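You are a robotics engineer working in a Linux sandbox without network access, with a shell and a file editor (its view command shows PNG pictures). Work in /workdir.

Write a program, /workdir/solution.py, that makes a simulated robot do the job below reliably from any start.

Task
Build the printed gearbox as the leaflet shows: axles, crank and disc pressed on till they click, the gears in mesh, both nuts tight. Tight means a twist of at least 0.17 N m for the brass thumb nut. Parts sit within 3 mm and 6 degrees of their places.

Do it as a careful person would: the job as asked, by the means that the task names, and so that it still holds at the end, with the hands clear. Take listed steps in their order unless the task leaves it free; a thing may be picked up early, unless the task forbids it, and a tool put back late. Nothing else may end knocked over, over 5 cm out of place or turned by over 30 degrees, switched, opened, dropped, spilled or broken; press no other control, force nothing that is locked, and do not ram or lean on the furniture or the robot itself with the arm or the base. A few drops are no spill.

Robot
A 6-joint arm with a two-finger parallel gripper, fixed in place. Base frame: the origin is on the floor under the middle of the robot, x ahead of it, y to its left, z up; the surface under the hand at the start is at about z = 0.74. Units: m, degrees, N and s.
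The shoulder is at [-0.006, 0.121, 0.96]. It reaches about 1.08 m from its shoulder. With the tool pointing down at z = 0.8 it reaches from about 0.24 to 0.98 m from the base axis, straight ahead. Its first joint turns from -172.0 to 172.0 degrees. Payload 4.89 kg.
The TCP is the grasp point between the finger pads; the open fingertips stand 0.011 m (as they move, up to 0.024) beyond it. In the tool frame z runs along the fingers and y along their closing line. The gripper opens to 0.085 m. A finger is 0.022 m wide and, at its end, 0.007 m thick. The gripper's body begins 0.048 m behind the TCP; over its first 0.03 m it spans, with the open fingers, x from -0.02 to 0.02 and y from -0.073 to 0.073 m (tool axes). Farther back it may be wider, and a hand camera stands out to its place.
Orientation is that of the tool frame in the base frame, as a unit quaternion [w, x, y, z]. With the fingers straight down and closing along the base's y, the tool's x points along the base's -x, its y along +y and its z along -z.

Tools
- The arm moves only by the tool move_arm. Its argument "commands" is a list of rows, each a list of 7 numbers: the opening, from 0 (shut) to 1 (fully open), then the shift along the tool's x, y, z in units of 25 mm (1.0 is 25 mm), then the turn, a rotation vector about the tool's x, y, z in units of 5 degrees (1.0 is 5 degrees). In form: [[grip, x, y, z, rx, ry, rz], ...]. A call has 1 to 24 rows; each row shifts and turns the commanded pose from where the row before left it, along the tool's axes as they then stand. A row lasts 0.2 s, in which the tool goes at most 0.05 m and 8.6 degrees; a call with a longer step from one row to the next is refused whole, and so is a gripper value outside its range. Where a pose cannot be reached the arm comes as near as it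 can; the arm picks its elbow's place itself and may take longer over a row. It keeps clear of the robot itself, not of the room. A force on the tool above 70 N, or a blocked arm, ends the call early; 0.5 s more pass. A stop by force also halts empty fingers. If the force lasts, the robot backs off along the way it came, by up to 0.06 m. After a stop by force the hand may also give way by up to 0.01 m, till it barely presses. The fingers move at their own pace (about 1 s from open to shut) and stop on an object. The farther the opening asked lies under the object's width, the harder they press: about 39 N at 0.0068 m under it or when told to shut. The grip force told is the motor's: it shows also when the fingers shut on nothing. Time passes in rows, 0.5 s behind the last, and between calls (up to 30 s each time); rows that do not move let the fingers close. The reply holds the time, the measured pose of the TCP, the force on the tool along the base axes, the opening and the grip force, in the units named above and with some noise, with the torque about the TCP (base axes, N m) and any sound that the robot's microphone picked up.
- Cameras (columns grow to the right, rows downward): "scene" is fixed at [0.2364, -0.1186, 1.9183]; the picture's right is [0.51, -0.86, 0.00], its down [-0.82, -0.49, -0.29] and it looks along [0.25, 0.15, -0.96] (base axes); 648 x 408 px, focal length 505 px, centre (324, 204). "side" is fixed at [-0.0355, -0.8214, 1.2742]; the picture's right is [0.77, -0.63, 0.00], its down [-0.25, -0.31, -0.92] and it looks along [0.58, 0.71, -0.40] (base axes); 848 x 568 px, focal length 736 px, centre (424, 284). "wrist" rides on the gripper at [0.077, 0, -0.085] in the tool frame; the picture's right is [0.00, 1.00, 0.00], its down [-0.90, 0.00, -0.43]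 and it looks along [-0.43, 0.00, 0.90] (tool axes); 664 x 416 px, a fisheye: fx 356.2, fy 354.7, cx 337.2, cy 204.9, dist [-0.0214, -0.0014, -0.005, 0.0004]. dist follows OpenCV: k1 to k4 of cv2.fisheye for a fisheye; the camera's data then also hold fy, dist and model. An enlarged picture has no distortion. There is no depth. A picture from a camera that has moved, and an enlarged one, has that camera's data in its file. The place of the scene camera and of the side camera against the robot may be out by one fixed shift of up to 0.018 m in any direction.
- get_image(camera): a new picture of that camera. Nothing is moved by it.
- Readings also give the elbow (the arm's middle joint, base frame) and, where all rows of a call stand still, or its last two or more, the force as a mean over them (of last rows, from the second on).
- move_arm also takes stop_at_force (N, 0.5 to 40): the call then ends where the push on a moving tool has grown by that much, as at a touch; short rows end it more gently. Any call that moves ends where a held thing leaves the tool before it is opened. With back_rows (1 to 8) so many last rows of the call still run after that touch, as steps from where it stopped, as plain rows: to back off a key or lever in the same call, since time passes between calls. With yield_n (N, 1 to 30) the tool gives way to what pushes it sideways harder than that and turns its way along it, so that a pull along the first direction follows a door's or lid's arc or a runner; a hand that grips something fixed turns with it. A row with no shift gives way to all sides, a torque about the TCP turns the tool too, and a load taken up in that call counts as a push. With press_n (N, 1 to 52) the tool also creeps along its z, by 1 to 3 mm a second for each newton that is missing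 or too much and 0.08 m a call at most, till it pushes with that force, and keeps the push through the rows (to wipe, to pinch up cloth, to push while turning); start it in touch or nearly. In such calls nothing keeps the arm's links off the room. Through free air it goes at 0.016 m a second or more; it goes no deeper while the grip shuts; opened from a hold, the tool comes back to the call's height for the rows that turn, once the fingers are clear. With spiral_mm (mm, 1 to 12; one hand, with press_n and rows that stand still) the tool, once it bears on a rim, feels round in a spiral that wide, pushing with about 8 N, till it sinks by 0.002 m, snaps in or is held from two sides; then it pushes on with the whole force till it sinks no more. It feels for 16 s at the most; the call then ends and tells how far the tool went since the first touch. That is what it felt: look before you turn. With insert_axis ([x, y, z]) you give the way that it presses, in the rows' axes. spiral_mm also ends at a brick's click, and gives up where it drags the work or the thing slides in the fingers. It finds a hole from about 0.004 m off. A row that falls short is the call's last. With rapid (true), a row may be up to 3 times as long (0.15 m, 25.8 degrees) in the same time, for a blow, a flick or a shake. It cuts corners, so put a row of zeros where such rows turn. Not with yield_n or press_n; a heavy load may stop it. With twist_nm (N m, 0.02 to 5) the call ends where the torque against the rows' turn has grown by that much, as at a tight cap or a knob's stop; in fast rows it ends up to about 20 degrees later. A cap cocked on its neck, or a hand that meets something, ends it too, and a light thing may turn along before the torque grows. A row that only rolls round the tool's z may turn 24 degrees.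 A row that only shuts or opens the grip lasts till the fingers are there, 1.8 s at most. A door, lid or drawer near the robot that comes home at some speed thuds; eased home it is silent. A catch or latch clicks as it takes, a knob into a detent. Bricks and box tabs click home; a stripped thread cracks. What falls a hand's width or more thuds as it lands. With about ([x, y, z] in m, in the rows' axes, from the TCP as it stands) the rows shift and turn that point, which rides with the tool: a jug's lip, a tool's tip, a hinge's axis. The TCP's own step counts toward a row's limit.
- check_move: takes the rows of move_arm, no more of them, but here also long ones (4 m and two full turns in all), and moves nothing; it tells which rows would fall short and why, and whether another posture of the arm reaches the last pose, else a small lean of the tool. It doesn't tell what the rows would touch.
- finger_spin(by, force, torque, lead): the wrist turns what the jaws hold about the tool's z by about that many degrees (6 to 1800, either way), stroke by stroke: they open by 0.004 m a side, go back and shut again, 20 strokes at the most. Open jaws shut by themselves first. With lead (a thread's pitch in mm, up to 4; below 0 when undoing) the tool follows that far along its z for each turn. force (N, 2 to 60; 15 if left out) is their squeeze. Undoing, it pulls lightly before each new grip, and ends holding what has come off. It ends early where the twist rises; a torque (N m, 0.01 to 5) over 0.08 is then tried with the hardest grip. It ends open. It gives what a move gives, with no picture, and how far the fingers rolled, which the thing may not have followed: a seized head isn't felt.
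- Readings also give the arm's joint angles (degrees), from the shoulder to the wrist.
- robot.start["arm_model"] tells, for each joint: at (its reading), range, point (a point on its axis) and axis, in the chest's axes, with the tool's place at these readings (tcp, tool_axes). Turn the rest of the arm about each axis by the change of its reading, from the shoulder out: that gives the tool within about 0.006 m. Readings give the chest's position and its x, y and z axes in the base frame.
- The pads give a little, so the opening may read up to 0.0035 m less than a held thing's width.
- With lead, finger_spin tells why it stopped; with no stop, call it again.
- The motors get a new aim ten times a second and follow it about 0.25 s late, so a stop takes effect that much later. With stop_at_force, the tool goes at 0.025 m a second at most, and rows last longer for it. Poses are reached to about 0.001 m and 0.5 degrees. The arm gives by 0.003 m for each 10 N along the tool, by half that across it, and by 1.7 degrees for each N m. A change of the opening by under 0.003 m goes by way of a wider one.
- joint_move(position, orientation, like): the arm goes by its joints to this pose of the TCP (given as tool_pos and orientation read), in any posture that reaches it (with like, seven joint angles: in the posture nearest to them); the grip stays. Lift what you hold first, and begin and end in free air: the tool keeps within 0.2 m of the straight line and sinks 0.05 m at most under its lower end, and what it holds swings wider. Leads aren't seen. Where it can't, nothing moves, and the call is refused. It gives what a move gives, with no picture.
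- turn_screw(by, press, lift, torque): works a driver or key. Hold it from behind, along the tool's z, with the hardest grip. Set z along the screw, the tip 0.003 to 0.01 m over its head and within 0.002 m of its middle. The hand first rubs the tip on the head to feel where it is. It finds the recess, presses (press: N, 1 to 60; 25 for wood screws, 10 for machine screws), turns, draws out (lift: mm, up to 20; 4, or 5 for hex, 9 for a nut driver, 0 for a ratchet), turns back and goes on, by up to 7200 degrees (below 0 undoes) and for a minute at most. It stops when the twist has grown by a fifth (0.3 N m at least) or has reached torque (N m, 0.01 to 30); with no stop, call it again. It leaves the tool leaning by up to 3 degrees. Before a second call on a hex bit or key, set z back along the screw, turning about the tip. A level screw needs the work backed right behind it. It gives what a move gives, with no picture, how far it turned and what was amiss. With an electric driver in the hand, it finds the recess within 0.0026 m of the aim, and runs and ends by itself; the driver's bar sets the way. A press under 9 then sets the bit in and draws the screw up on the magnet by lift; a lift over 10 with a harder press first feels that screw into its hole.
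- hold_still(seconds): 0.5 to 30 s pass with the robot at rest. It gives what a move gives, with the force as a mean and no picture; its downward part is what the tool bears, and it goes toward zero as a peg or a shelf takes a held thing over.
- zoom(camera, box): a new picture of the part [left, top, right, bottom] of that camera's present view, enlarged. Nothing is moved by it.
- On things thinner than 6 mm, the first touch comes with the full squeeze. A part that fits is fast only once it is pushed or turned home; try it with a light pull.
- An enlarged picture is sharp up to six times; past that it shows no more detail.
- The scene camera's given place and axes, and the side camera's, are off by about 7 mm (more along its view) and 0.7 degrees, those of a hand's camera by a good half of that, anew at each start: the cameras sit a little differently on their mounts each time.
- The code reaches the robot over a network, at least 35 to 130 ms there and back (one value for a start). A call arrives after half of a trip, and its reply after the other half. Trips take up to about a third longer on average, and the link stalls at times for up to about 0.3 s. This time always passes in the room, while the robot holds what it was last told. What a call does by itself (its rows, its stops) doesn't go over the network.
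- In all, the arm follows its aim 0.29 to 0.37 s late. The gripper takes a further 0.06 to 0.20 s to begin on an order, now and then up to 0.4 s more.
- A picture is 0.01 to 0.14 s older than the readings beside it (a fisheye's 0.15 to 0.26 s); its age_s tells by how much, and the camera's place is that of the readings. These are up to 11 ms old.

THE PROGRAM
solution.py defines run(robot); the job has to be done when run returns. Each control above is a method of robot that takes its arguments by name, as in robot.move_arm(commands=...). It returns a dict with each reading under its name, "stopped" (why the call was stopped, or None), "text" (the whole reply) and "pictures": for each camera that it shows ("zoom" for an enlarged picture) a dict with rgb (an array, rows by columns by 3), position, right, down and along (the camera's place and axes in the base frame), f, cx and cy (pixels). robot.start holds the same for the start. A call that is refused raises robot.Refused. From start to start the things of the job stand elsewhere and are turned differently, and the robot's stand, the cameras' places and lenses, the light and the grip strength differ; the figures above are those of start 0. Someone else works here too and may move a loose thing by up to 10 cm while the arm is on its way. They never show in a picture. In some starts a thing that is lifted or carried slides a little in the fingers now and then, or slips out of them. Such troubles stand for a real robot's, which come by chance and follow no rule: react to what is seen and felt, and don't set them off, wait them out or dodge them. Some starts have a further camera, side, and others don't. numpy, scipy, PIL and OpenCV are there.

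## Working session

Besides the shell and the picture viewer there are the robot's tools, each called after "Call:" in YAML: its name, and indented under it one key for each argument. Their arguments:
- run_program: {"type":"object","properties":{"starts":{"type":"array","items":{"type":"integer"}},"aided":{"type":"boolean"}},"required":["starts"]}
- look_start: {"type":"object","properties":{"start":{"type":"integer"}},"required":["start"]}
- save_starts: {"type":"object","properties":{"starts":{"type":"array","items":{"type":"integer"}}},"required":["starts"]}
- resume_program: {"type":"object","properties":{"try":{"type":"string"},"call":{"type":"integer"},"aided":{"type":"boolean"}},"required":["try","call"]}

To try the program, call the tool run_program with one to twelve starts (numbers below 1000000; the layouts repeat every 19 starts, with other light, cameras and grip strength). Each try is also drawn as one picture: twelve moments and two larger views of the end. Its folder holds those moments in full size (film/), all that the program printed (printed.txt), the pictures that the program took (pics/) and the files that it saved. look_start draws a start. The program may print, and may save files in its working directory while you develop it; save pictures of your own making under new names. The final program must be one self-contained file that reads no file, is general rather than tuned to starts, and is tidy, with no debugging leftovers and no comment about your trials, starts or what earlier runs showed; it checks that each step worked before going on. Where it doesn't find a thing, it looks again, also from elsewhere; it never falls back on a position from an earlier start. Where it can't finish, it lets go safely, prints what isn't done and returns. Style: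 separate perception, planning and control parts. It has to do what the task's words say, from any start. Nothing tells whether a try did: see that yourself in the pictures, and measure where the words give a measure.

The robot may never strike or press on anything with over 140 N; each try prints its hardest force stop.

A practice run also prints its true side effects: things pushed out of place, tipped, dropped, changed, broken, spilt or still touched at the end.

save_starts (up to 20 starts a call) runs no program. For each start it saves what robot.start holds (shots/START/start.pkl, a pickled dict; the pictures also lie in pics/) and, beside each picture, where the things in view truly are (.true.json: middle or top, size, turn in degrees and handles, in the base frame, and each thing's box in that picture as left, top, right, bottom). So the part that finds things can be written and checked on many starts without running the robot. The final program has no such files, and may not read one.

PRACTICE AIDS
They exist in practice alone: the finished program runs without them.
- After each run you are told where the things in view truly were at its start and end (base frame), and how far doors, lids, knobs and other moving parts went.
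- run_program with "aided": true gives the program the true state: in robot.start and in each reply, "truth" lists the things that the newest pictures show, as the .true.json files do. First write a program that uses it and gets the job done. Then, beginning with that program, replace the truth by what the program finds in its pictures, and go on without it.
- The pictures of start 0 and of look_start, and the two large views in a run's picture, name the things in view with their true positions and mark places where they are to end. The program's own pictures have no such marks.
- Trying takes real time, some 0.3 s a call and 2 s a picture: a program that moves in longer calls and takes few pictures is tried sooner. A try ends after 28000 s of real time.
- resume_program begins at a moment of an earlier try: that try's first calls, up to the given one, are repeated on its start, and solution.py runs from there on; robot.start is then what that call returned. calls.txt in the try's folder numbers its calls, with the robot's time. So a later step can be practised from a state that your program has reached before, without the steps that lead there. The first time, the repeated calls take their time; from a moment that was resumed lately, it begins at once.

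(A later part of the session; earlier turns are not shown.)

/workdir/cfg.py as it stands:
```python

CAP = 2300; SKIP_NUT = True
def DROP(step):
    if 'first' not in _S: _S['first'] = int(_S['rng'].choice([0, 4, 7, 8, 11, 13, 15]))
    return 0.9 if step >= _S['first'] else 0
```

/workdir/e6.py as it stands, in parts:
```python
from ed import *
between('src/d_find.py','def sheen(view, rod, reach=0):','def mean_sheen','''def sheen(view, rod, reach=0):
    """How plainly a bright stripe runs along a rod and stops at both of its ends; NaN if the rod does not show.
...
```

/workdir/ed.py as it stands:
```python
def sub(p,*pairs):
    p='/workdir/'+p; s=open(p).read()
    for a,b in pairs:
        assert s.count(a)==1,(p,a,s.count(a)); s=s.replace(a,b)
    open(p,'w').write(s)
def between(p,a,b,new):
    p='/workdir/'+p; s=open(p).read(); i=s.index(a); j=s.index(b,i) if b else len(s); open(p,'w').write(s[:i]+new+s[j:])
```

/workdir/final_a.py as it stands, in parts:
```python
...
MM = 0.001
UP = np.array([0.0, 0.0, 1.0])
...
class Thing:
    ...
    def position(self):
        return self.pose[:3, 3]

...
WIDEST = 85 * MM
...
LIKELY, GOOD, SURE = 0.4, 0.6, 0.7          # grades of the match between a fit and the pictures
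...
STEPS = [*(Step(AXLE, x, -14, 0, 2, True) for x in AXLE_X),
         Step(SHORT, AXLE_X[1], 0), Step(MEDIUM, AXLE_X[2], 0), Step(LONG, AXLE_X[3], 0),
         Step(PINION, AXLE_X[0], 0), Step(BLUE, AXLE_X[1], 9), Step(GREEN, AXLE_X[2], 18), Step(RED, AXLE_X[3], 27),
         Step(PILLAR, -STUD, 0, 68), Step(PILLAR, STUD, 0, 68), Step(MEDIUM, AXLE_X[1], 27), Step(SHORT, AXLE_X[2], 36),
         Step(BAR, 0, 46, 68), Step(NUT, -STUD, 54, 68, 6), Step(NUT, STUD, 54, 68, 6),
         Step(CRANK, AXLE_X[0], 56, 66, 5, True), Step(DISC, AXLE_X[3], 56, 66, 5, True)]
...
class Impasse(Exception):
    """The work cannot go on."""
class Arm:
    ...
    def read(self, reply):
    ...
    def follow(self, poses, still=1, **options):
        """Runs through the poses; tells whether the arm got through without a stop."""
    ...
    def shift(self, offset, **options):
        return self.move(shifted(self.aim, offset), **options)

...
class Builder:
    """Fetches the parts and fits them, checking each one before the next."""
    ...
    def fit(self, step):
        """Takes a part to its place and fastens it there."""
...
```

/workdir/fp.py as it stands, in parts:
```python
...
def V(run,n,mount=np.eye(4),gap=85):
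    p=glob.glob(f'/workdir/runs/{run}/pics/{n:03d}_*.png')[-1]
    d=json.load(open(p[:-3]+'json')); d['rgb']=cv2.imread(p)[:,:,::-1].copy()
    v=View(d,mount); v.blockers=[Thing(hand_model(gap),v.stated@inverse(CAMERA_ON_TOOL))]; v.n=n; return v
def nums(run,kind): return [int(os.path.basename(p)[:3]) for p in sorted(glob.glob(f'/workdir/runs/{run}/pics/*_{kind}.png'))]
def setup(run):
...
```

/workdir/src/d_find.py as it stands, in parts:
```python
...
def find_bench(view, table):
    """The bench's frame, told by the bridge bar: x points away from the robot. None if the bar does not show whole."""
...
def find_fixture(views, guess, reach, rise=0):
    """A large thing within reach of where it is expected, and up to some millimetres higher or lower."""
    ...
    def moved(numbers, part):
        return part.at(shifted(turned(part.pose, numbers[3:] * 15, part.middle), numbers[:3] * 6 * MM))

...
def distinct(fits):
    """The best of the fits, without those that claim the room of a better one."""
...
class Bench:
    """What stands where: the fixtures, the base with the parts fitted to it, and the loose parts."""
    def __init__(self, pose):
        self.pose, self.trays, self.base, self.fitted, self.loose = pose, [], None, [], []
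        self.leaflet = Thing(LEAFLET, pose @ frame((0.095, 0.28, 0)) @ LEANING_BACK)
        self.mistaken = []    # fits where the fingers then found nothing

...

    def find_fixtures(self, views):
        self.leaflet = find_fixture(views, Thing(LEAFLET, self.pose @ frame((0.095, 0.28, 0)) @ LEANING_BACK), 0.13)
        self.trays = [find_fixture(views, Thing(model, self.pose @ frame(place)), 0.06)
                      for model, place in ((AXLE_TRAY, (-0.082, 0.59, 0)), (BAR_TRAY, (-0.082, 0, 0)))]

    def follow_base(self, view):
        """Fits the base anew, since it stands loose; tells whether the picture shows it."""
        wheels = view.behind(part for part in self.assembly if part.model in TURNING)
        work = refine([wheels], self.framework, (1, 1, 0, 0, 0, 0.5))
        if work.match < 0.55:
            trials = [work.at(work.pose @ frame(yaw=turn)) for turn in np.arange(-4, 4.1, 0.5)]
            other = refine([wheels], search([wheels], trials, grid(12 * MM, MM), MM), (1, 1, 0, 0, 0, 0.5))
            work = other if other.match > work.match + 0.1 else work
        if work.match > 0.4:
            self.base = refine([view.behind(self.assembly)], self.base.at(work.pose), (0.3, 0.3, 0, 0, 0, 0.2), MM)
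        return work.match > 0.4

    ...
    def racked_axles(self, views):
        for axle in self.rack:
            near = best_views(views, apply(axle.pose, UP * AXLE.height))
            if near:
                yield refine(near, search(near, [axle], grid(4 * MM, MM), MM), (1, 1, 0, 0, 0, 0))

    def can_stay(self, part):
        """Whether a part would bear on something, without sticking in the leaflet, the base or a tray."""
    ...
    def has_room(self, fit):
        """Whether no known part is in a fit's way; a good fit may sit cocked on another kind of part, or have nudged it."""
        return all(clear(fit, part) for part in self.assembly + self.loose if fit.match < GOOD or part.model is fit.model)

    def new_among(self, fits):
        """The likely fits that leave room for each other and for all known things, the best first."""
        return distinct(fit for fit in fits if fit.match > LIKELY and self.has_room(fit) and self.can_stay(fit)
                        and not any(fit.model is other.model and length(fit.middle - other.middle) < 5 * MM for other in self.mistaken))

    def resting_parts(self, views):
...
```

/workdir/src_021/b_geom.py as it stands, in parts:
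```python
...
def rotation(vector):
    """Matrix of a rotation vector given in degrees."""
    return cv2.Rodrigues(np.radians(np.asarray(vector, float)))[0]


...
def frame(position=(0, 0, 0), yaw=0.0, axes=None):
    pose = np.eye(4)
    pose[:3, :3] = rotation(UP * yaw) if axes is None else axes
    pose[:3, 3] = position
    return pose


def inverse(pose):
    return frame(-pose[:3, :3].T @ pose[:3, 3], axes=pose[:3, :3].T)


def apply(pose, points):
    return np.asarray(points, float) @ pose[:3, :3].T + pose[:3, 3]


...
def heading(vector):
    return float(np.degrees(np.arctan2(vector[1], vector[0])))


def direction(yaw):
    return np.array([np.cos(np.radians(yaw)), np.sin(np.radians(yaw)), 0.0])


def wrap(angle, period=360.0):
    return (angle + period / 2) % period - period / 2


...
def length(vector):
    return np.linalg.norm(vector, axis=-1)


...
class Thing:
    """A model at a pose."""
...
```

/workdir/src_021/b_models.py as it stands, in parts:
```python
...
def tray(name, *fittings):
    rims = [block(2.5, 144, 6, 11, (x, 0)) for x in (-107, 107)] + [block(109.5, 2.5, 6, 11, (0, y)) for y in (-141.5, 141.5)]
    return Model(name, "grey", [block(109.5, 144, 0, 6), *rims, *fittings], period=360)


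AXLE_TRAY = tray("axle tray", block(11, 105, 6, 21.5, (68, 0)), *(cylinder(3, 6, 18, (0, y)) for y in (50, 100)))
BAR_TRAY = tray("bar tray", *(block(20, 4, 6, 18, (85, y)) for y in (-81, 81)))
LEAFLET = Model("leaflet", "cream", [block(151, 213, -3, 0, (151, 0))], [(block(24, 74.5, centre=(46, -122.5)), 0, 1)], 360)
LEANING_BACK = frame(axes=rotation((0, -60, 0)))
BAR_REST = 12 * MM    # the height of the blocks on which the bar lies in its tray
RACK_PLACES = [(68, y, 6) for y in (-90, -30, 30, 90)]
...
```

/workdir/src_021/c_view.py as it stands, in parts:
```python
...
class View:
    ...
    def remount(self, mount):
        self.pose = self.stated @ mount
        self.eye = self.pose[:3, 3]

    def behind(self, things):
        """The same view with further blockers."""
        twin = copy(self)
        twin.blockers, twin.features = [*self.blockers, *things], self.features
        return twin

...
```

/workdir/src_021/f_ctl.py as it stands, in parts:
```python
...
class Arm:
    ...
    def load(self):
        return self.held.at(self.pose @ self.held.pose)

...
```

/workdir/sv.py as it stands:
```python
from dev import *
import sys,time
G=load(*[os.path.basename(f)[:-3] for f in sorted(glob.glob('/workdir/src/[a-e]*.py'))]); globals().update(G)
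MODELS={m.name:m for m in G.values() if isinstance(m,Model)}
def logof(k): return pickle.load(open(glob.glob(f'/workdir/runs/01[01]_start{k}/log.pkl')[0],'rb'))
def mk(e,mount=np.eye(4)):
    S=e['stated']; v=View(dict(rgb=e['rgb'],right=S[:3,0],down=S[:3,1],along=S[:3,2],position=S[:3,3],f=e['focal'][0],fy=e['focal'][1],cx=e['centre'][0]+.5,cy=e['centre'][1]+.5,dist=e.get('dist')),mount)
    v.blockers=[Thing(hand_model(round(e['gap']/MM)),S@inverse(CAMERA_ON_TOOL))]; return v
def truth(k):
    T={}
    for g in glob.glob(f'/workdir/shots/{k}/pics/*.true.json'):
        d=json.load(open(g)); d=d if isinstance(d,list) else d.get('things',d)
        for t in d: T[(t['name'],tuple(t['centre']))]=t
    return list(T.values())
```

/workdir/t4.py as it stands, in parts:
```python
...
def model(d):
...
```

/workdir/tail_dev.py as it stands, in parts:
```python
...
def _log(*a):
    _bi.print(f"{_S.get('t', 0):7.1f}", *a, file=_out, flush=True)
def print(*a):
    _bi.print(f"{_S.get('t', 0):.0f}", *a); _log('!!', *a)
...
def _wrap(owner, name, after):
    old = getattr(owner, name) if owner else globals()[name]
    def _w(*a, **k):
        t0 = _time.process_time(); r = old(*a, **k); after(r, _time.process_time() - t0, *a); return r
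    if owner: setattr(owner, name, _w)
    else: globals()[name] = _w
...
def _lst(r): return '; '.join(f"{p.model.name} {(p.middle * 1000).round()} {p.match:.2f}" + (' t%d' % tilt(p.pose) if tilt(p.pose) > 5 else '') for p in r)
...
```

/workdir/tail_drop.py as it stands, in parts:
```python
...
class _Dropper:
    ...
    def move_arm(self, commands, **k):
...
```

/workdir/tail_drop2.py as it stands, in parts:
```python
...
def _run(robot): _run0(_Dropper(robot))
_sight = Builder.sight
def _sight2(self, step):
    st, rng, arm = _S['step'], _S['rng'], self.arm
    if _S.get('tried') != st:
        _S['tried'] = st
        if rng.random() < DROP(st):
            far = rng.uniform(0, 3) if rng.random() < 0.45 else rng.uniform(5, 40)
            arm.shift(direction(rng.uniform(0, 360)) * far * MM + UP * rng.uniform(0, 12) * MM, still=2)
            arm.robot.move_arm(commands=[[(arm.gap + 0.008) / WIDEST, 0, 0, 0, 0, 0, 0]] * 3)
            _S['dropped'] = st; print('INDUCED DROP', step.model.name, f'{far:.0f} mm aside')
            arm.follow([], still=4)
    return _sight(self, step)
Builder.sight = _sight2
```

View /workdir/v/a.png

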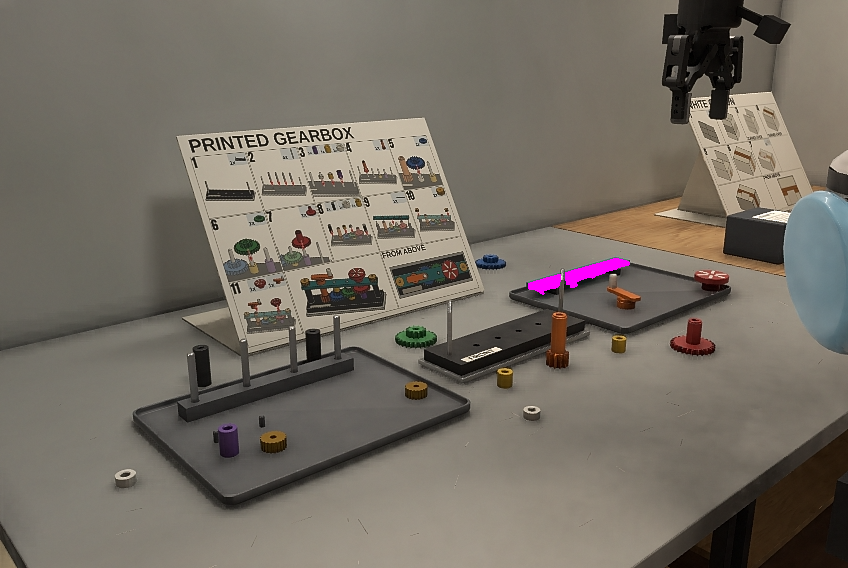

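```bash
cd /workdir && cat src/e_arm.py src/f_ctl.py
```

```text
# ======================================================================== planning

def hand_axes(yaw, pitch=0.0):
    """Tool axes that point down, leaning by `pitch` about the closing line; the camera looks towards `yaw`."""
    return rotation(UP * yaw) @ np.diag([-1.0, 1.0, -1.0]) @ rotation((0, pitch, 0))


@dataclass
class Posture:
    swivel: float       # the first joint
    roll: float         # the last joint
    stretch: float      # the share of its full length that the arm spans
    reach: float        # the distance of the wrist from the first joint's axis
    skew: float         # how far the tool leans out of the arm's plane
    wrist: np.ndarray   # the middles of the three wrist joints

    def possible(self, slack=0.0):
        return (0.185 - 0.005 * slack < self.stretch < 0.982 + 0.006 * slack and self.reach > 0.2 and abs(self.roll) < 170 + 2 * slack
                and abs(self.swivel) < 165 and abs(self.skew) < 60)


class Kinematics:
    """Closed-form postures of the arm, with the elbow up as it starts."""

    def __init__(self, start):
        model = start["arm_model"]
        points, side = np.array(model["point"]), np.array(model["axis"][1])
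        self.origin = points[0] + start["chest position"]
        offsets = (points - points[0]) @ side
        flat = points - offsets[:, None] * side
        self.upper_arm, self.forearm = length(flat[3] - flat[1]), length(flat[4] - flat[3])
        self.offset, self.wrist_width = offsets[6], offsets[6] - offsets[4]
        self.wrist_length, self.hand_length = length(flat[6] - flat[5]) / np.sqrt(2), length(model["tcp"] - points[6])
        self.hand_length += self.wrist_length

    def posture(self, pose):
        along = pose[:3, 2]
        outer = pose[:3, 3] - along * self.hand_length
        away = outer - self.origin
        swivel = heading(away) - np.degrees(np.arcsin(min(1.0, self.offset / (length(away[:2]) + 1e-9))))
        side = direction(swivel + 90)
        link = np.cross(side, along)
        link /= length(link) + 1e-9
        middle = outer + link * self.wrist_length
        roll = np.degrees(np.arctan2(np.cross(link, pose[:3, 0]) @ along, link @ pose[:3, 0]))
        inner = middle - side * self.wrist_width
        stretch = length(middle - side * self.offset - self.origin) / (self.upper_arm + self.forearm)
        skew = np.degrees(np.arcsin(side @ along))
        return Posture(swivel, roll, stretch, length(away[:2]), skew, np.array([outer, middle, inner]))

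    def blend(self, start, goal, step=45 * MM):
        """Poses on the way to the goal: round the first joint, with the last one turning evenly within its range."""
        first, last = self.posture(start), self.posture(goal)
        spin = (last.swivel - last.roll) - (first.swivel - first.roll)
        lean = rotation_vector((rotation(UP * spin) @ start[:3, :3]).T @ goal[:3, :3])
        ends = np.array([(heading(away), length(away[:2]), away[2]) for away in np.array([start, goal])[:, :3, 3] - self.origin])

        def between(share):
            angle, radius, z = ends[0] + (ends[1] - ends[0]) * share
            pose = frame(self.origin + direction(angle) * radius + UP * z,
                         axes=rotation(UP * spin * share) @ start[:3, :3] @ rotation(lean * share))
            return pose @ frame(yaw=first.roll + (last.roll - first.roll) * share - self.posture(pose).roll)

        count = 1
        while True:
            poses = [between(share) for share in np.linspace(0, 1, count + 1)]
            steps = [inverse(before) @ after for before, after in zip(poses, poses[1:])]
            excess = max(max(length(one[:3, 3]) / step, length(rotation_vector(one)) / 8) for one in steps)
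            if excess <= 1.001:
                return poses[1:]
            count = int(np.ceil(count * excess))

    def drawn_in(self, pose, by=0.0):
        """The pose brought nearer to the robot by at least so much, and till it is within reach."""
        inward = -direction(heading(pose[:3, 3] - self.origin))
        pose = shifted(pose, inward * np.clip(self.posture(pose).reach - 0.35, 0, by))
        while self.posture(pose).stretch > 0.982 and self.posture(pose).reach > 0.35:
            pose = shifted(pose, inward * 5 * MM)
        return pose


class Space:
    """The things that the hand has to keep clear of."""

    def __init__(self, kinematics, table, things):
        self.kinematics, self.table, self.things = kinematics, table, things
        self.points = np.vstack([thing.cloud for thing in things] + [np.zeros((0, 3))])

    def keep_near(self, point, reach):
        self.points = self.points[length(self.points - point) < reach]

    def room(self, pose, gap, load=None, above=-np.inf):
        """The least distance of the hand, the wrist and a load from the table and from what stands `above` a level."""
        hand, wrist = hand_model(round(gap / MM)), self.kinematics.posture(pose).wrist
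        points = self.points[self.points[:, 2] > above]
        local = apply(inverse(pose), points)
        near = local[(abs(local[:, :2]) < (0.13, 0.11)).all(1) & (local[:, 2] < 0.05) & (local[:, 2] > -0.22)]
        high = points[points[:, 2] > wrist[:, 2].min() - 0.09]
        gaps = [hand.distance(near), HOUSING.distance(near) - 3 * MM, length(high[:, None] - wrist).ravel() - 0.07]
        if above < self.table:
            corners = apply(pose, np.vstack([hand.corners, HOUSING.corners]))
            gaps += [corners[:, 2] - self.table, wrist[:, 2] - 0.07 - self.table]
        if load is not None:
            near = local[length(local - load.middle) < load.model.radius + load.model.height + 0.02]
            gaps.append(load.model.distance(apply(inverse(load.pose), near)))
        return np.concatenate(gaps + [[0.03]]).min()

    def level_to_pass(self, start, goal, width):
        """The top of the highest thing, the leaflet aside, near the way between two poses."""
        track = np.array([pose[:2, 3] for pose in [start, *self.kinematics.blend(start, goal)]])
        tops = [self.table]
        for thing in self.things:
            if thing.model is not LEAFLET and length(track - thing.middle[:2]).min() < thing.model.radius + width:
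                tops.append(thing.cloud[:, 2].max())
        return max(tops)

    def route(self, start, goal, gap, load=None):
        """Poses that lead to the goal, if possible up, over everything and down; None if there is no clear way."""
        corners = hand_model(round(gap / MM)).corners
        if load is not None:
            corners = np.vstack([corners, load.cloud])
        level = self.level_to_pass(start, goal, 0.12 if load is None else 0.08 + load.model.radius) + 0.02
        given = min(self.room(start, gap, load), self.room(goal, gap, load)) - MM

        def raised(pose, extra, inward):
            lack = level + extra - apply(pose, corners)[:, 2].min()
            return self.kinematics.drawn_in(shifted(pose, UP * max(0, lack)), inward)

        def leaving(pose, manner, extra, inward):
            """The stops from a pose to the height of travel: straight up, aslant, or first back along the fingers."""
            first = (raised(pose, extra, 0), pose, pose @ frame(-UP * 0.1))[manner]
            return [pose, first, raised(first if manner == 2 else pose, extra, inward)]

        def legs(stops, step):
            return [self.kinematics.blend(here, there, step) for here, there in zip(stops, stops[1:]) if not np.allclose(here, there)]

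        detours = ((0, 0), (0.04, 0), (0, 0.1), (0.05, 0.2), (0.1, 0.3), (0.1, 0.5), (-0.1, 0.1))
        for least, (out, down), detour in product((8 * MM, 3 * MM), sorted(product(range(3), repeat=2), key=max), detours):
            stops = leaving(start, out, *detour) + leaving(goal, down, *detour)[::-1]
            if all(self.kinematics.posture(pose).possible(slack=2) and self.room(pose, gap, load) > min(least, given)
                   for leg in legs(stops, 15 * MM) for pose in leg):
                return [pose for leg in legs(stops, 45 * MM) for pose in (*leg, leg[-1])]
        return None

    def lookout(self, target, distance, yaw, pitch=0.0, roll=0.0, bearing=25.0):
        """The pose from which the camera has the target at a distance, `bearing` degrees off the tool's z."""
        axes = hand_axes(yaw, pitch) @ rotation((roll, 0, 0))
        sight = rotation((0, -bearing, 0)) @ UP * distance
        return frame(target - axes @ (CAMERA_ON_TOOL[:3, 3] + sight), axes=axes)

    def free(self, pose, gap=WIDEST):
        return self.kinematics.posture(pose).possible() and self.room(pose, gap) > 20 * MM

    def viewpoints(self, target, distance, yaw, bearing=25.0, blockers=()):
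        """Free poses with a clear sight of the target, those nearest to the wish first."""
        choices = product((1, 1.25, 1.55, 2), range(-180, 180, 20), (0, -10, 10, -20, 20, -30, 30))
        for far, turn, pitch in sorted(choices, key=lambda c: c[0] * 3 + abs(c[1]) / 60 + abs(c[2]) / 14):
            pose = self.lookout(target, distance * far, yaw + turn, pitch, bearing=bearing)
            eye = apply(pose, CAMERA_ON_TOOL[:3, 3])
            if self.free(pose) and not any(thing.hides(target[None], eye)[0] for thing in blockers):
                yield pose


# ======================================================================== control

GIVE = 0.3 * MM    # how far the arm gives along the tool for each newton


class Mishap(Exception):
    """Something went amiss that another attempt may mend."""


class Impasse(Exception):
    """The work cannot go on."""


class Arm:
    """The robot's calls in terms of poses."""

    def __init__(self, robot):
        self.robot = robot
        self.kinematics = Kinematics(robot.start)
        self.lens = robot.start["pictures"].get("wrist") or robot.get_image(camera="wrist")["pictures"]["wrist"]
        self.bias = apply(View(self.lens).stated, inverse(CAMERA_ON_TOOL)[:3, 3]) - robot.start["tool_pos"]
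        self.mount = np.eye(4)
        self.held = None        # the part in the hand, in the tool's frame
        self.width = 0.0        # of that part, between the pads
        self.lost_at = None     # where a part last slipped out
        self.clicked = False    # whether a click was heard since this was last cleared
        self.popped = False     # likewise, whether something was heard to come out of its catch
        self.read(robot.start)
        self.lose_track()
        self.opening = min(self.gap, WIDEST)

    @property
    def load(self):
        return self.held.at(self.pose @ self.held.pose)

    def read(self, reply):
        w, x, y, z = reply["orientation"]
        self.pose = frame(reply["tool_pos"] + self.bias, axes=Rotation.from_quat([x, y, z, w]).as_matrix())
        self.gap, self.squeeze = reply["finger_gap"], reply["finger_force"]
        self.force, self.reply = np.array(reply["ft_force"]), reply
        self.clicked = self.clicked or bool(re.search("heard:.*(snap|click)", reply["text"]))
        self.popped = self.popped or bool(re.search("heard:.*pop", reply["text"]))
        return reply

    @property
    def fell_short(self):
        return "out of reach" in self.reply["text"]

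    def send(self, rows, **options):
        """Runs rows, and tells why they were stopped if they were."""
        try:
            return self.read(self.robot.move_arm(commands=rows, **options))["stopped"]
        except self.robot.Refused as refusal:
            raise Mishap(f"a move was refused: {refusal}") from refusal

    def follow(self, poses, still=1, **options):
        """Runs through the poses; tells whether the arm got through without a stop."""
        grip = float(np.clip(self.opening / WIDEST, 0, 1))
        poses = [*poses] + [poses[-1] if poses else self.aim] * still
        for first in range(0, len(poses), 24):
            path = [self.aim, *poses[first:first + 24]]
            steps = [inverse(before) @ after for before, after in zip(path, path[1:])]
            rows = [[grip, *(step[:3, 3] / 0.025).tolist(), *(rotation_vector(step) / 5).tolist()] for step in steps]
            stopped = self.send(rows, **options)
            if not (stopped or options or self.fell_short) and length(self.pose[:3, 3] - path[-1][:3, 3]) > 3 * MM:
                stopped = self.send([[grip] + [0] * 6] * 4)
            self.track(path, stopped, "press_n" in options)
            if self.held and self.gap < self.width - 5 * MM:
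                self.lost_at, self.held = self.load.middle, None
                raise Mishap("it slipped out of the fingers")
            if stopped or self.fell_short:
                return not stopped
        return True

    def track(self, path, stopped, pressed):
        """Keeps up with the commanded pose, from which the next rows will start."""
        here = self.pose[:3, 3]
        strides = length(np.diff([pose[:3, 3] for pose in path], axis=0))
        self.aim = path[-1]
        self.doubt += (0.003 * strides.sum()) ** 2
        if stopped and "on the row's line" in stopped:
            row = min(int(re.search(r"row (\d+)", stopped).group(1)), len(path) - 1)
            before, line = path[row - 1], path[row][:3, 3] - path[row - 1][:3, 3]
            self.aim = shifted(before, line * ((here - before[:3, 3]) @ line) / (line @ line + 1e-12))
        elif stopped or self.fell_short:
            self.lose_track()
        elif pressed:
            self.aim = shifted(self.aim, UP * (here[2] - self.aim[2, 3] - self.force[2] * GIVE))
            self.doubt += (0.5 * MM) ** 2
        elif strides.sum() > 2 * MM and length(self.force) < 2:
            scatter = (0.5 * MM if strides.max() < 6 * MM else 1.4 * MM) ** 2
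            gain = self.doubt / (self.doubt + scatter)
            self.aim = shifted(self.aim, gain * (here - self.aim[:3, 3]))
            self.aim = turned(self.aim, 0.3 * rotation_vector(self.pose @ inverse(self.aim)), self.aim[:3, 3])
            self.doubt *= 1 - gain

    def lose_track(self):
        self.aim, self.doubt = self.pose, MM ** 2

    def move(self, goal, step=45 * MM, **options):
        return self.follow(self.kinematics.blend(self.aim, goal, step), **options)

    def shift(self, offset, **options):
        return self.move(shifted(self.aim, offset), **options)

    def set_fingers(self, opening, **options):
        self.opening = opening
        self.follow([], **options)

    def spin(self, **options):
        self.read(self.robot.finger_spin(**options))
        self.opening = self.gap
        self.lose_track()

    def view(self, centre=None, radius=0.0):
        """A picture from the hand camera: all that it sees, or an enlarged part around a point."""
        if centre is None:
            picture = self.robot.get_image(camera="wrist")["pictures"]["wrist"]
        else:
            whole = View(self.lens)
            whole.stated = self.pose @ CAMERA_ON_TOOL
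            whole.remount(self.mount)
            half = np.clip(radius / whole.pixel(centre), 56, whole.size[1] / 2)
            middle = np.clip(whole.project(centre), half, whole.size - half)
            box = np.r_[middle - half, middle + half].round().astype(int).tolist()
            picture = self.robot.zoom(camera="wrist", box=box)["pictures"]["zoom"]
        view = View(picture, self.mount)
        self.pose = view.stated @ inverse(CAMERA_ON_TOOL)
        view.blockers.append(Thing(hand_model(round(self.gap / MM)), self.pose))
        return view
```

```bash
cd /workdir && cat > t105.py <<'E'
from fp import *
for run in sorted(glob.glob('runs/02[23]_*')):
    B,M=setup(os.path.basename(run)); T=inverse(B.trays[1].pose)
    print(run[5:],(apply(T,B.trays[0].position)*1000).round(), round(wrap(B.trays[0].yaw-B.trays[1].yaw),1), (apply(T,B.leaflet.position)*1000).round(), round(wrap(heading(B.leaflet.pose[:3,1])-90-B.trays[1].yaw),1), 'glimpse yaw', round(wrap(heading(B.pose[:3,0])-B.trays[1].yaw),1))
E
python t105.py; cat ed.py; cat t22.py
```

```text
022_start65 [  6. 590.   0.] 0.0 [182. 312.   0.] 1.9 glimpse yaw -0.3
022_start66 [ -1. 591.   0.] -0.2 [180. 285.   0.] 2.9 glimpse yaw -0.4
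022_start67 [ -0. 590.   0.] 0.1 [179. 323.   0.] -1.6 glimpse yaw 0.1
022_start68 [  1. 592.   0.] -0.3 [180. 275.   0.] 3.4 glimpse yaw -0.2
022_start69 [ -0. 591.   0.] -0.3 [191. 290.   0.] -1.2 glimpse yaw -0.0
022_start70 [  5. 592.   0.] -0.2 [184. 281.   0.] -0.6 glimpse yaw -0.7
022_start71 [-14. 601.   0.] 1.5 [133. 181.   0.] -0.5 glimpse yaw 0.1
022_start72 [  1. 591.   0.] -0.1 [184. 322.   0.] -0.9 glimpse yaw 0.2
023_start73 [ 11. 591.   0.] 0.9 [189. 315.   0.] -0.0 glimpse yaw 0.5
023_start74 [ -0. 591.   0.] 0.1 [164. 330.   0.] 4.9 glimpse yaw 0.3
023_start75 [  0. 591.   0.] 0.1 [160. 294.   0.] -1.8 glimpse yaw -0.1
023_start76 [  7. 584.   0.] -2.4 [160. 255.   0.] -4.9 glimpse yaw -0.6
023_start77 [  1. 591.   0.] -0.0 [173. 342.   0.] -1.2 glimpse yaw -0.2
023_start78 [ -4. 582.   0.] -1.7 [168. 345.   0.] -2.2 glimpse yaw -0.5
023_start79 [-25. 588.   0.] -0.8 [160. 360.   0.] -1.5 glimpse yaw 6.7
023_start80 [ 12. 599.   0.] -4.3 [176. 322.   0.] -2.1 glimpse yaw -0.4
def sub(p,*pairs):
    p='/workdir/'+p; s=open(p).read()
    for a,b in pairs:
        assert s.count(a)==1,(p,a,s.count(a)); s=s.replace(a,b)
    open(p,'w').write(s)
def between(p,a,b,new):
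    p='/workdir/'+p; s=open(p).read(); i=s.index(a); j=s.index(b,i) if b else len(s); open(p,'w').write(s[:i]+new+s[j:])
from sv import *
C=pickle.load(open('cal010.pkl','rb')); out={}
for k in range(19):
    s=pickle.load(open(f'shots/{k}/start.pkl','rb')); L=logof(k); t0=time.time()
    fb={c:find_bench(View(p),.74) for c,p in s['pictures'].items()}
    b=next((b for b in fb.values() if b is not None),L['bench'])
    V=[mk(e) for e in L['log'] if e['tag']=='survey']
    B=Bench(b); B.find_fixtures(V); m0=B.leaflet.match
    for v in V: v.blockers.append(B.leaflet)
    base=find_base(V,b); T=Thing(BASE,C[k][1])
    print(k,'base',((base.position-T.position)*1000).round(1),round(wrap(base.yaw-T.yaw),1),round(base.match,2),round(m0,2),round(time.time()-t0,1),end=' ')
    for v in V: v.remount(C[k][0]); v.blockers.pop()
    B.pose[2,3]=T.position[2]; B.base=T; B.find_fixtures(V)
    print([((apply(inverse(L['bench']),t.position)[:2]*1000).round().tolist(),round(wrap(t.yaw-heading(L['bench'][:3,0])),1),round(float(t.match),2)) for t in [B.leaflet]+B.trays],round(time.time()-t0,1))
    out[k]=(B.pose,B.leaflet.pose,[t.pose for t in B.trays])
pickle.dump(out,open('fix010.pkl','wb'))
```

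```bash
cd /workdir && cat > e7.py <<'E'
from ed import *
between('src/d_find.py','    def find_fixtures(self, views):','    def follow_base(','''    def find_fixtures(self, views):
        """Fits the bar's tray, which tells the bench's frame better than the bar does, and then the other fixtures."""
        poses = [self.pose, *(find_bench(view, self.table) for view in views)]
        bar_tray = max((find_fixture(views, Thing(BAR_TRAY, pose @ BAR_TRAY_PLACE), 0.06) for pose in poses if pose is not None),
                       key=lambda tray: tray.match)
        self.pose = bar_tray.pose @ inverse(BAR_TRAY_PLACE)
        self.trays = [find_fixture(views, Thing(AXLE_TRAY, self.pose @ AXLE_TRAY_PLACE), 0.08), bar_tray]
        self.leaflet = find_fixture(views, Thing(LEAFLET, self.pose @ LEAFLET_PLACE), 0.13)

''')
sub('src/d_find.py',("Thing(LEAFLET, pose @ frame((0.095, 0.28, 0)) @ LEANING_BACK)","Thing(LEAFLET, pose @ LEAFLET_PLACE)"))
sub('src/b_models.py',("LEANING_BACK = frame(axes=rotation((0, -60, 0)))\n",
"""BAR_TRAY_PLACE, AXLE_TRAY_PLACE = frame((-0.082, 0, 0)), frame((-0.082, 0.59, 0))    # roughly, in the bench's frame
LEAFLET_PLACE = frame((0.095, 0.28, 0), axes=rotation((0, -60, 0)))
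"""))
E
python e7.py; grep -n LEANING src/* tail*.py show.py rp.py | head; cat > t106.py <<'E'
from fp import *
rng=np.random.default_rng(0)
def sets():
    for run in sorted(glob.glob('runs/02[23]_*')):
        run=os.path.basename(run); B,M=setup(run); z=nums(run,'zoom'); w=[n for n in nums(run,'wrist') if 0<n<z[0]][-9:]
        yield run,B.pose,[V(run,n) for n in w],M
    C=pickle.load(open('cal010.pkl','rb'))
    for k in range(19):
        L=logof(k); yield str(k),L['bench'],[mk(e) for e in L['log'] if e['tag']=='survey'],C[k][0]
for i,(name,pose,vs,M) in enumerate(sets()):
    if i%2!=int(sys.argv[1]): continue
    t=time.time(); B=Bench(pose.copy()); B.find_fixtures(vs); t=time.time()-t
    n=sum(find_bench(v,.74) is not None for v in vs)
    P=Bench(pose@frame(direction(rng.uniform(0,360))*.08,rng.choice([-9,9]))); P.find_fixtures(vs)
    d=[round(length(a.position-b.position)*1000,1) for a,b in zip(B.fixed,P.fixed)]
    for v in vs: v.remount(M)
    B.pose[2,3]=.739; B.find_fixtures(vs)
    ax=list(B.racked_axles([v.behind(B.fixed) for v in vs]))
    print(name,f'{t:.1f}s',n,d,[round(float(x.match),2) for x in B.fixed],[round(float(a.match),2) for a in ax],(apply(inverse(pose),B.pose[:3,3])*1000).round(),round(wrap(heading(B.pose[:3,0])-heading(pose[:3,0])),1),flush=True)
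E
(python t106.py 0 > v/s1.txt 2>&1 &); python t106.py 1 > v/s2.txt 2>&1; sleep 12; cat v/s1.txt v/s2.txt | sed 's/np.float64//g'
```

```text
022_start65 3.5s 5 [(0.0), (0.0), (0.0)] [0.63, 0.57, 0.65] [0.7, 0.75, 0.83, 0.74] [-12.  -9.   0.] 0.2
022_start67 3.3s 5 [(0.0), (0.0), (0.0)] [0.51, 0.58, 0.62] [0.84, 0.83, 0.83, 0.75] [ 2. -4. -0.] -0.0
022_start69 3.7s 5 [(0.0), (0.0), (0.0)] [0.62, 0.6, 0.62] [0.85, 0.87, 0.83, 0.76] [ 6.  7. -0.] 0.1
022_start71 3.2s 5 [(0.0), (0.0), (0.0)] [0.53, 0.65, 0.61] [0.9, 0.87, 0.78, 0.76] [-9.  4. -0.] -0.1
023_start73 3.3s 5 [(0.0), (0.0), (0.0)] [0.61, 0.62, 0.6] [0.85, 0.85, 0.78, 0.75] [-27.  10.   0.] -0.5
023_start75 3.3s 5 [(0.0), (0.0), (1.8)] [0.6, 0.67, 0.6] [0.81, 0.83, 0.78, 0.74] [2. 3. 1.] 0.1
023_start77 3.3s 5 [(0.0), (0.0), (0.0)] [0.65, 0.64, 0.63] [0.86, 0.83, 0.81, 0.76] [ 5. 11.  0.] 0.2
023_start79 3.0s 4 [(0.0), (0.0), (0.0)] [0.64, 0.67, 0.64] [0.86, 0.79, 0.77, 0.78] [-9. 56.  0.] -6.7
0 3.8s 6 [(0.0), (0.0), (0.0)] [0.62, 0.68, 0.61] [0.87, 0.87, 0.8, 0.77] [ 2. -0. -1.] 0.5
2 3.4s 4 [(0.0), (0.0), (0.0)] [0.58, 0.67, 0.58] [0.85, 0.83, 0.78, 0.72] [ 2.  1. -1.] -0.0
4 4.0s 6 [(0.0), (0.0), (0.0)] [0.68, 0.64, 0.62] [0.88, 0.83, 0.82, 0.73] [ 3. -1. -1.] -0.0
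6 3.4s 5 [(0.0), (0.0), (0.0)] [0.7, 0.67, 0.62] [0.85, 0.86, 0.81, 0.74] [ 3.  1. -1.] 0.1
8 3.3s 5 [(0.0), (0.0), (0.0)] [0.58, 0.62, 0.51] [0.8, 0.81, 0.77, 0.76] [ 3. -0. -1.] 0.3
10 3.4s 5 [(0.0), (0.0), (0.0)] [0.6, 0.65, 0.63] [0.82, 0.87, 0.83, 0.77] [ 2. -0. -1.] 0.4
12 2.9s 4 [(5.8), (0.0), (0.1)] [0.65, 0.58, 0.64] [0.87, 0.87, 0.81, 0.74] [ 2. -2. -1.] 0.1
14 3.2s 5 [(0.0), (0.0), (0.0)] [0.68, 0.6, 0.63] [0.89, 0.89, 0.82, 0.82] [-3. -1. -1.] 0.0
16 3.4s 5 [(0.0), (0.0), (0.0)] [0.69, 0.7, 0.6] [0.8, 0.81, 0.81, 0.73] [ 3. -0. -1.] 0.8
18 3.9s 5 [(0.0), (0.0), (0.0)] [0.63, 0.68, 0.65] [0.87, 0.89, 0.85, 0.76] [-3. -1. -1.] -0.0
022_start66 3.4s 5 [(0.0), (0.0), (0.0)] [0.6, 0.65, 0.56] [0.8, 0.87, 0.82, 0.79] [-17.   9.   0.] 0.5
022_start68 3.5s 5 [(0.0), (0.0), (0.0)] [0.7, 0.65, 0.67] [0.88, 0.87, 0.82, 0.79] [-12.  17.   0.] 0.2
022_start70 3.6s 5 [(0.0), (0.0), (0.0)] [0.48, 0.61, 0.52] [0.79, 0.8, 0.8, 0.75] [10. -6. -0.] 0.6
022_start72 3.3s 5 [(0.0), (0.0), (0.0)] [0.44, 0.62, 0.61] [0.87, 0.85, 0.83, 0.75] [-20.  21.  -0.] -0.3
023_start74 3.4s 5 [(0.0), (0.0), (0.0)] [0.67, 0.66, 0.67] [0.84, 0.83, 0.84, 0.76] [-5.  7. -0.] -0.3
023_start76 3.7s 6 [(0.0), (0.0), (0.0)] [0.6, 0.67, 0.65] [0.88, 0.86, 0.84, 0.75] [-6.  1. -0.] 0.7
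023_start78 3.3s 5 [(0.0), (0.0), (0.0)] [0.58, 0.69, 0.64] [0.89, 0.88, 0.84, 0.73] [-8.  1.  0.] 0.2
023_start80 3.7s 6 [(0.0), (0.0), (0.0)] [0.67, 0.67, 0.61] [0.9, 0.85, 0.85, 0.8] [12. -9. -0.] 0.4
1 3.6s 5 [(0.0), (0.0), (0.0)] [0.52, 0.67, 0.65] [0.85, 0.82, 0.82, 0.76] [ 2. -1. -1.] 0.1
3 3.6s 5 [(0.0), (1.0), (0.0)] [0.62, 0.69, 0.62] [0.87, 0.91, 0.87, 0.79] [ 2.  0. -1.] -0.0
5 3.6s 5 [(0.0), (0.0), (0.0)] [0.6, 0.7, 0.61] [0.77, 0.84, 0.82, 0.73] [ 2.  1. -1.] 0.1
7 3.4s 5 [(0.0), (0.0), (0.0)] [0.51, 0.61, 0.61] [0.83, 0.86, 0.81, 0.76] [ 2.  0. -1.] 0.4
9 3.4s 5 [(0.0), (0.0), (0.0)] [0.71, 0.69, 0.58] [0.91, 0.86, 0.8, 0.79] [ 1.  0. -1.] 0.2
11 3.5s 5 [(0.0), (0.0), (0.0)] [0.67, 0.64, 0.61] [0.85, 0.84, 0.77, 0.79] [ 2.  1. -1.] 0.1
13 3.4s 5 [(0.0), (0.0), (0.0)] [0.63, 0.62, 0.58] [0.83, 0.83, 0.77, 0.74] [ 2. -1. -1.] 0.1
15 3.3s 5 [(0.0), (0.0), (0.0)] [0.67, 0.66, 0.64] [0.84, 0.84, 0.85, 0.8] [ 2.  1. -1.] 0.0
17 3.4s 5 [(0.0), (0.0), (0.0)] [0.64, 0.64, 0.61] [0.83, 0.85, 0.81, 0.69] [ 1. -0. -1.] 0.2
```

```bash
cd /workdir && cat tail_dev.py tail_drop.py tr.sh; awk 'length>135' src/*.py | head; cat runs/023_start78/printed.txt
```

```text
# ---- development logging
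import pickle as _pk, time as _time, traceback as _tb, builtins as _bi
np.set_printoptions(suppress=True, linewidth=220, precision=4)
_out = open('trace.txt', 'w'); _pics = []; _S = {}
def _log(*a):
    _bi.print(f"{_S.get('t', 0):7.1f}", *a, file=_out, flush=True)
def print(*a):
    _bi.print(f"{_S.get('t', 0):.0f}", *a); _log('!!', *a)
def _fmt(t):
    if t is None: return 'None'
    return f"{t.model.name} {(t.position * 1000).round(1)} yaw {t.yaw:.1f} tilt {tilt(t.pose):.1f} m {t.match:.2f}"
_read = Arm.read
def _read2(self, reply):
    _read(self, reply); _S['t'] = reply['time']; _S['arm'] = self
    extra = [l for l in reply['text'].split('\n') if l and not l.startswith(('time', 'tool_pos', 'orientation', 'ft_force', 'moment', 'finger_', 'joint', 'elbow', 'chest', 'stopped', 'mean force', 'truth'))]
    import sys
    f = sys._getframe(1); names = []
    while f and len(names) < 3:
        if f.f_code.co_name not in ('follow', 'move', 'shift', '_w', '<listcomp>', '<lambda>'): names.append(f.f_code.co_name)
        f = f.f_back
    h = ''
    if self.held is not None and 'bench' in _S: h = 'held@' + str((apply(inverse(_S['bench'].base.pose), self.load.position) * 1000 - [0, 0, DECK]).round(1))
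    _log('  ', '<'.join(names[:2]), (self.pose[:3, 3] * 1000).round(1), h, 'F', reply['ft_force'], 'Mz', reply['moment'][2], 'gap', reply['finger_gap'], reply['finger_force'], str(extra)[:200] if extra else '', (reply['stopped'] or '')[:130])
    return reply
Arm.read = _read2
_view = Arm.view
def _view2(self, centre=None, radius=0.0):
    import sys
    v = _view(self, centre, radius); f = sys._getframe(1); names = []
    while f and len(names) < 2:
        if f.f_code.co_name not in ('view', '_w', '<listcomp>', '<lambda>'): names.append(f.f_code.co_name)
        f = f.f_back
    v.entry = dict(n=len(_pics), t=_S['t'], tag='<'.join(names), step=_S.get('step'), jpg=cv2.imencode('.jpg', v.rgb, [1, 96, cv2.IMWRITE_JPEG_SAMPLING_FACTOR, cv2.IMWRITE_JPEG_SAMPLING_FACTOR_444])[1], stated=v.stated, focal=v.focal, centre=v.centre, dist=v.fisheye, gap=self.gap, mount=self.mount, things=[],
                   blockers=[(b.model.name, b.pose) for b in (_S['bench'].fixed if 'bench' in _S and _S['bench'].base else [])], loose=[(b.model.name, b.pose, b.match) for b in (_S['bench'].loose if 'bench' in _S else [])], held=self.held and (self.held.model.name, self.held.pose))
    _pics.append(v.entry); _log('   pic', v.entry['n'], v.entry['tag']); _S['view'] = v
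    return v
Arm.view = _view2
def _note(t):
    if t is not None and 'view' in _S: _S['view'].entry['things'].append((t.model.name, t.pose, t.match))
def _wrap(owner, name, after):
    old = getattr(owner, name) if owner else globals()[name]
    def _w(*a, **k):
        t0 = _time.process_time(); r = old(*a, **k); after(r, _time.process_time() - t0, *a); return r
    if owner: setattr(owner, name, _w)
    else: globals()[name] = _w
def _a(r, dt, views, model, tip, point):
    if views[-1].fisheye is None: _note(r); _log(' fit', _fmt(r))
_wrap(None, 'fit_part', _a)
def _a(r, dt, views, part, *a):
    _note(r)
    if views[0].fisheye is None or r.match < 0.4: _log(' refit', _fmt(r), 'moved', ((r.position - part.position) * 1000).round(1))
_wrap(None, 'refit', _a)
def _a(r, dt, view, part, tool, *more):
    _note(r); d = (inverse(tool) @ r.pose)[:3, 3] - (inverse(tool) @ part.pose)[:3, 3]
    _log(' in hand', 'SWING' if len(more) > 2 else '', r.model.name, 'SLID' if length(d) > .0007 else '', 'moved', (d * 1000).round(1), 'tilt %.1f m %.2f (was %.2f)' % (tilt(r.pose), r.match, part.match))
_wrap(None, 'fit_in_hand', _a)
def _a(r, dt, view, model, base, place, span):
    _note(r); _log(' on pin', model.name, ((apply(inverse(base.pose), r.position) - place) * 1000).round(1), 'yaw %.1f m %.2f' % (wrap(r.yaw - base.yaw), r.match))
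_wrap(None, 'fit_on_pin', _a)
def _a(r, dt, self, view): _note(self.base); _log(' base', r, _fmt(self.base))
_wrap(Bench, 'follow_base', _a)
def _a(r, dt, self, base): _S['bench'] = self.bench; _log('calibrated', r, (self.arm.mount[:3, 3] * 1000).round(1), self.bench.base and _fmt(self.bench.base))
_wrap(Scout, 'calibrate', _a)
def _lst(r): return '; '.join(f"{p.model.name} {(p.middle * 1000).round()} {p.match:.2f}" + (' t%d' % tilt(p.pose) if tilt(p.pose) > 5 else '') for p in r)
def _a(r, dt, self, views): _log('resting %.0fs' % dt, _lst(r))
_wrap(Bench, 'resting_parts', _a)
def _a(r, dt, self, views): _log('stray %.0fs' % dt, _lst(r))
_wrap(Bench, 'stray_parts', _a)
def _a(r, dt, self, views):
    if r: _log('ABSENT', (np.array(r) * 1000).round().tolist(), [m.name for m in self.missing])
_wrap(Bench, 'drop_absent', _a)
def _a(r, dt, self, views, model, point, *g):
    if views[-1].fisheye is None: _note(r); _log(' anyhow %.0fs' % dt, _fmt(r))
_wrap(Bench, 'fit_anyhow', _a)
def _a(r, dt, self, part): _log(' dragging %.0fs' % dt, r and (round(180 - tilt(r[0])), r[1]))
_wrap(Planner, 'dragging', _a)
def _a(r, dt, self, part): _log(' shoving %.0fs' % dt, (apply(inverse(self.bench.base.pose), part.middle) * 1000).round(), r and (round(180 - tilt(r[0])), r[1], r[2]))
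_wrap(Planner, 'shoving', _a)
def _a(r, dt, self, part, step): _log(' grip %.0fs' % dt, r and f"pitch {180 - tilt(r.pose):.0f} yaw {heading(r.pose[:3, 1]) - 90:.0f} held {((inverse(r.pose) @ r.part.pose)[:3, 3] * 1000).round(1)} w {r.width:.3f} o {r.opening:.3f} direct {r.direct} cost {r.cost:.1f}")
_wrap(Planner, 'grip', _a)
_carry = Builder.carry_out
def _carry2(self, step):
    _S['step'] = STEPS.index(step); _log('=====', _S['step'], step); return _carry(self, step)
Builder.carry_out = _carry2
_run = run
def run(robot):
    try: _run(robot)
    except Exception: print(_tb.format_exc()[-1500:])
    b = _S.get('bench')
    _pk.dump(dict(pics=_pics, bench=b and dict(pose=b.pose, leaflet=b.leaflet.pose, trays=[t.pose for t in b.trays])), open('log.pkl', 'wb')); _out.close()


# ---- induced drops (development only)
import sys as _sys, zlib as _z
class _Dropper:
    def __init__(self, robot):
        self._r = robot; self.rng = np.random.default_rng(_z.crc32(robot.start['pictures']['wrist']['rgb'].tobytes())); self.count = Counter(); _S['rng'] = self.rng
    def __getattr__(self, n): return getattr(self._r, n)
    def get_image(self, **k):
        r = self._r.get_image(**k); self.truth(r); return r
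    def zoom(self, **k):
        r = self._r.zoom(**k); self.truth(r); return r
    def truth(self, r):
        try: self.truth2(r)
        except Exception as e: _log('truth error', repr(e), str(r.get('truth'))[:300])
    def truth2(self, r):
        if _S.get('dropped') == _S.get('step', -1) and r.get('truth'):
            T = r['truth']; T = T if isinstance(T, list) else T.get('things', T); key = STEPS[_S['step']].model.name.split()[0]
            if isinstance(T, dict): T = [t for v in T.values() for t in (v['things'] if isinstance(v, dict) else v)]
            txt = '; '.join(f"{np.array(t['centre']) * 1000} t{t.get('tilt')} y{t.get('yaw')}" for t in T if key in t['name'].split() and ('pillar' in t['name']) == (key == 'pillar'))
            if txt and txt != _S.get('truthtxt'): _S['truthtxt'] = txt; _log('   TRUTH', txt)
    def move_arm(self, commands, **k):
        if _S.get('t', 0) > CAP and not _S.get('capped'): _S['capped'] = 1; raise Impasse('time cap')
        f = _sys._getframe(1); names = []
        while f: names.append(f.f_code.co_name); f = f.f_back
        arm, st = _S.get('arm'), _S.get('step')
        if arm and arm.held and 'travel' in names and 'line_up' in names and len(commands) > 8 and not self.count[st]:
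            self.count[st] += 1
            if self.rng.random() < DROP(st):
                n = int(self.rng.integers(1, len(commands) - 1)); o = (arm.gap + 0.008) / WIDEST
                rows = commands[:n] + [[o, *r[1:]] for r in commands[n:n + 3]]
                self._r.move_arm(commands=rows)
                r = dict(self._r.move_arm(commands=[[0, 0, 0, 0, 0, 0, 0]] * 3)); r['stopped'] = 'stopped in row 1: the held thing left the tool'
                _S['dropped'] = st; print('INDUCED DROP', STEPS[st].model.name, f'row {n} of {len(commands)}'); return r
        return self._r.move_arm(commands=commands, **k)
def _tighten(self, step):
    self.arm.held = None; self.arm.spin(by=360, lead=1.0, torque=0.2); globals()['SEATED'] = 8 * MM
if SKIP_NUT: Builder.tighten = _tighten
_run0 = _run
def _run(robot): _run0(_Dropper(robot))
#!/bin/bash
# tr.sh run from to
awk -v a=$2 -v b=$3 '$1+0>=a && $1+0<=b' runs/$1/trace.txt | sed -E 's/stopped in row//; s/the force on the tool changed by as much as was asked.*/FORCE/; s/it sank and bears again.*(\[.the tool went)/SANK \1/; s/the tool went since the first touch//; s/ +/ /g; s/<carry_out//' | cut -c1-${4:-200}
        marks = [(solid.moved(part.position), z + part.position[2] / MM, side) for part in parts for solid, z, side in part.model.marks]
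                        and not any(fit.model is other.model and length(fit.middle - other.middle) < 5 * MM for other in self.mistaken))
the axle at x = -19 mm: it stuck 12 mm above its place
the axle at x = -19 mm: it stuck 14 mm above its place
the axle at x = 19 mm: it stuck 12 mm above its place
the axle at x = 19 mm: it stuck 14 mm above its place
the axle at x = 58 mm: it is no longer where it was
the medium spacer at x = -19 mm: it is no longer where it was
the medium spacer at x = -19 mm: it is no longer where it was
the crank at x = -58 mm: it slipped out of the fingers
the disc at x = 58 mm: it slipped out of the fingers
The gearbox is built.
```

```bash
cd /workdir && python - <<'E'
from ed import *
sub('src/d_find.py',("""        marks = [(solid.moved(part.position), z + part.position[2] / MM, side) for part in parts for solid, z, side in part.model.marks]
""","""        marks = [(solid.moved(part.position), z + part.position[2] / MM, side)
                 for part in parts for solid, z, side in part.model.marks]
"""),
('''    def new_among(self, fits):
        """The likely fits that leave room for each other and for all known things, the best first."""
        return distinct(fit for fit in fits if fit.match > LIKELY and self.has_room(fit) and self.can_stay(fit)
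                        and not any(fit.model is other.model and length(fit.middle - other.middle) < 5 * MM for other in self.mistaken))
''','''    def refuted(self, fit):
        return any(fit.model is other.model and length(fit.middle - other.middle) < 5 * MM for other in self.mistaken)

    def new_among(self, fits):
        """The likely fits that leave room for each other and for all known things, the best first."""
        return distinct(fit for fit in fits if fit.match > LIKELY and self.has_room(fit) and self.can_stay(fit) and not self.refuted(fit))
'''))
s=open('tail_drop.py').read()
s=s.replace("if self.rng.random() < DROP(st):","if st in _S.setdefault('intravel', set(self.rng.choice(4, 1).tolist())):")
s+='''
_sight = Builder.sight
def _sight2(self, step):
    st, rng, arm = _S['step'], _S['rng'], self.arm
    if _S.get('tried') != st and _S.get('dropped') != st:
        _S['tried'] = st
        if rng.random() < 0.8:
            far = rng.uniform(0, 3) if rng.random() < 0.4 else rng.uniform(4, 20)
            arm.shift(direction(rng.uniform(0, 360)) * far * MM + UP * rng.uniform(-55, 5) * MM, still=2, step=0.015)
            arm.robot.move_arm(commands=[[(arm.gap + 0.008) / WIDEST, 0, 0, 0, 0, 0, 0]] * 3)
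            _S['dropped'] = st; print('INDUCED DROP', step.model.name, f'{far:.0f} mm aside')
            arm.follow([], still=4)
    return _sight(self, step)
Builder.sight = _sight2
_carry3 = Builder.carry_out
def _carry4(self, step):
    if STEPS.index(step) >= 4: STEPS[:] = []; raise Impasse('short build done')
    return _carry3(self, step)
Builder.carry_out = _carry4
def _a(r, dt, self, views, point): _log('landed %.0fs' % dt, _lst(r))
_wrap(Bench, 'landed_axles', _a)
'''
open('tail_drop4.py','w').write(s)
open('cfg.py','w').write("\nCAP = 1500; SKIP_NUT = False\n")
E
awk 'length>135' src/*.py; python mk.py tail_dev.py cfg.py tail_drop4.py
```

```text
        return distinct(fit for fit in fits if fit.match > LIKELY and self.has_room(fit) and self.can_stay(fit) and not self.refuted(fit))
2417 lines
```

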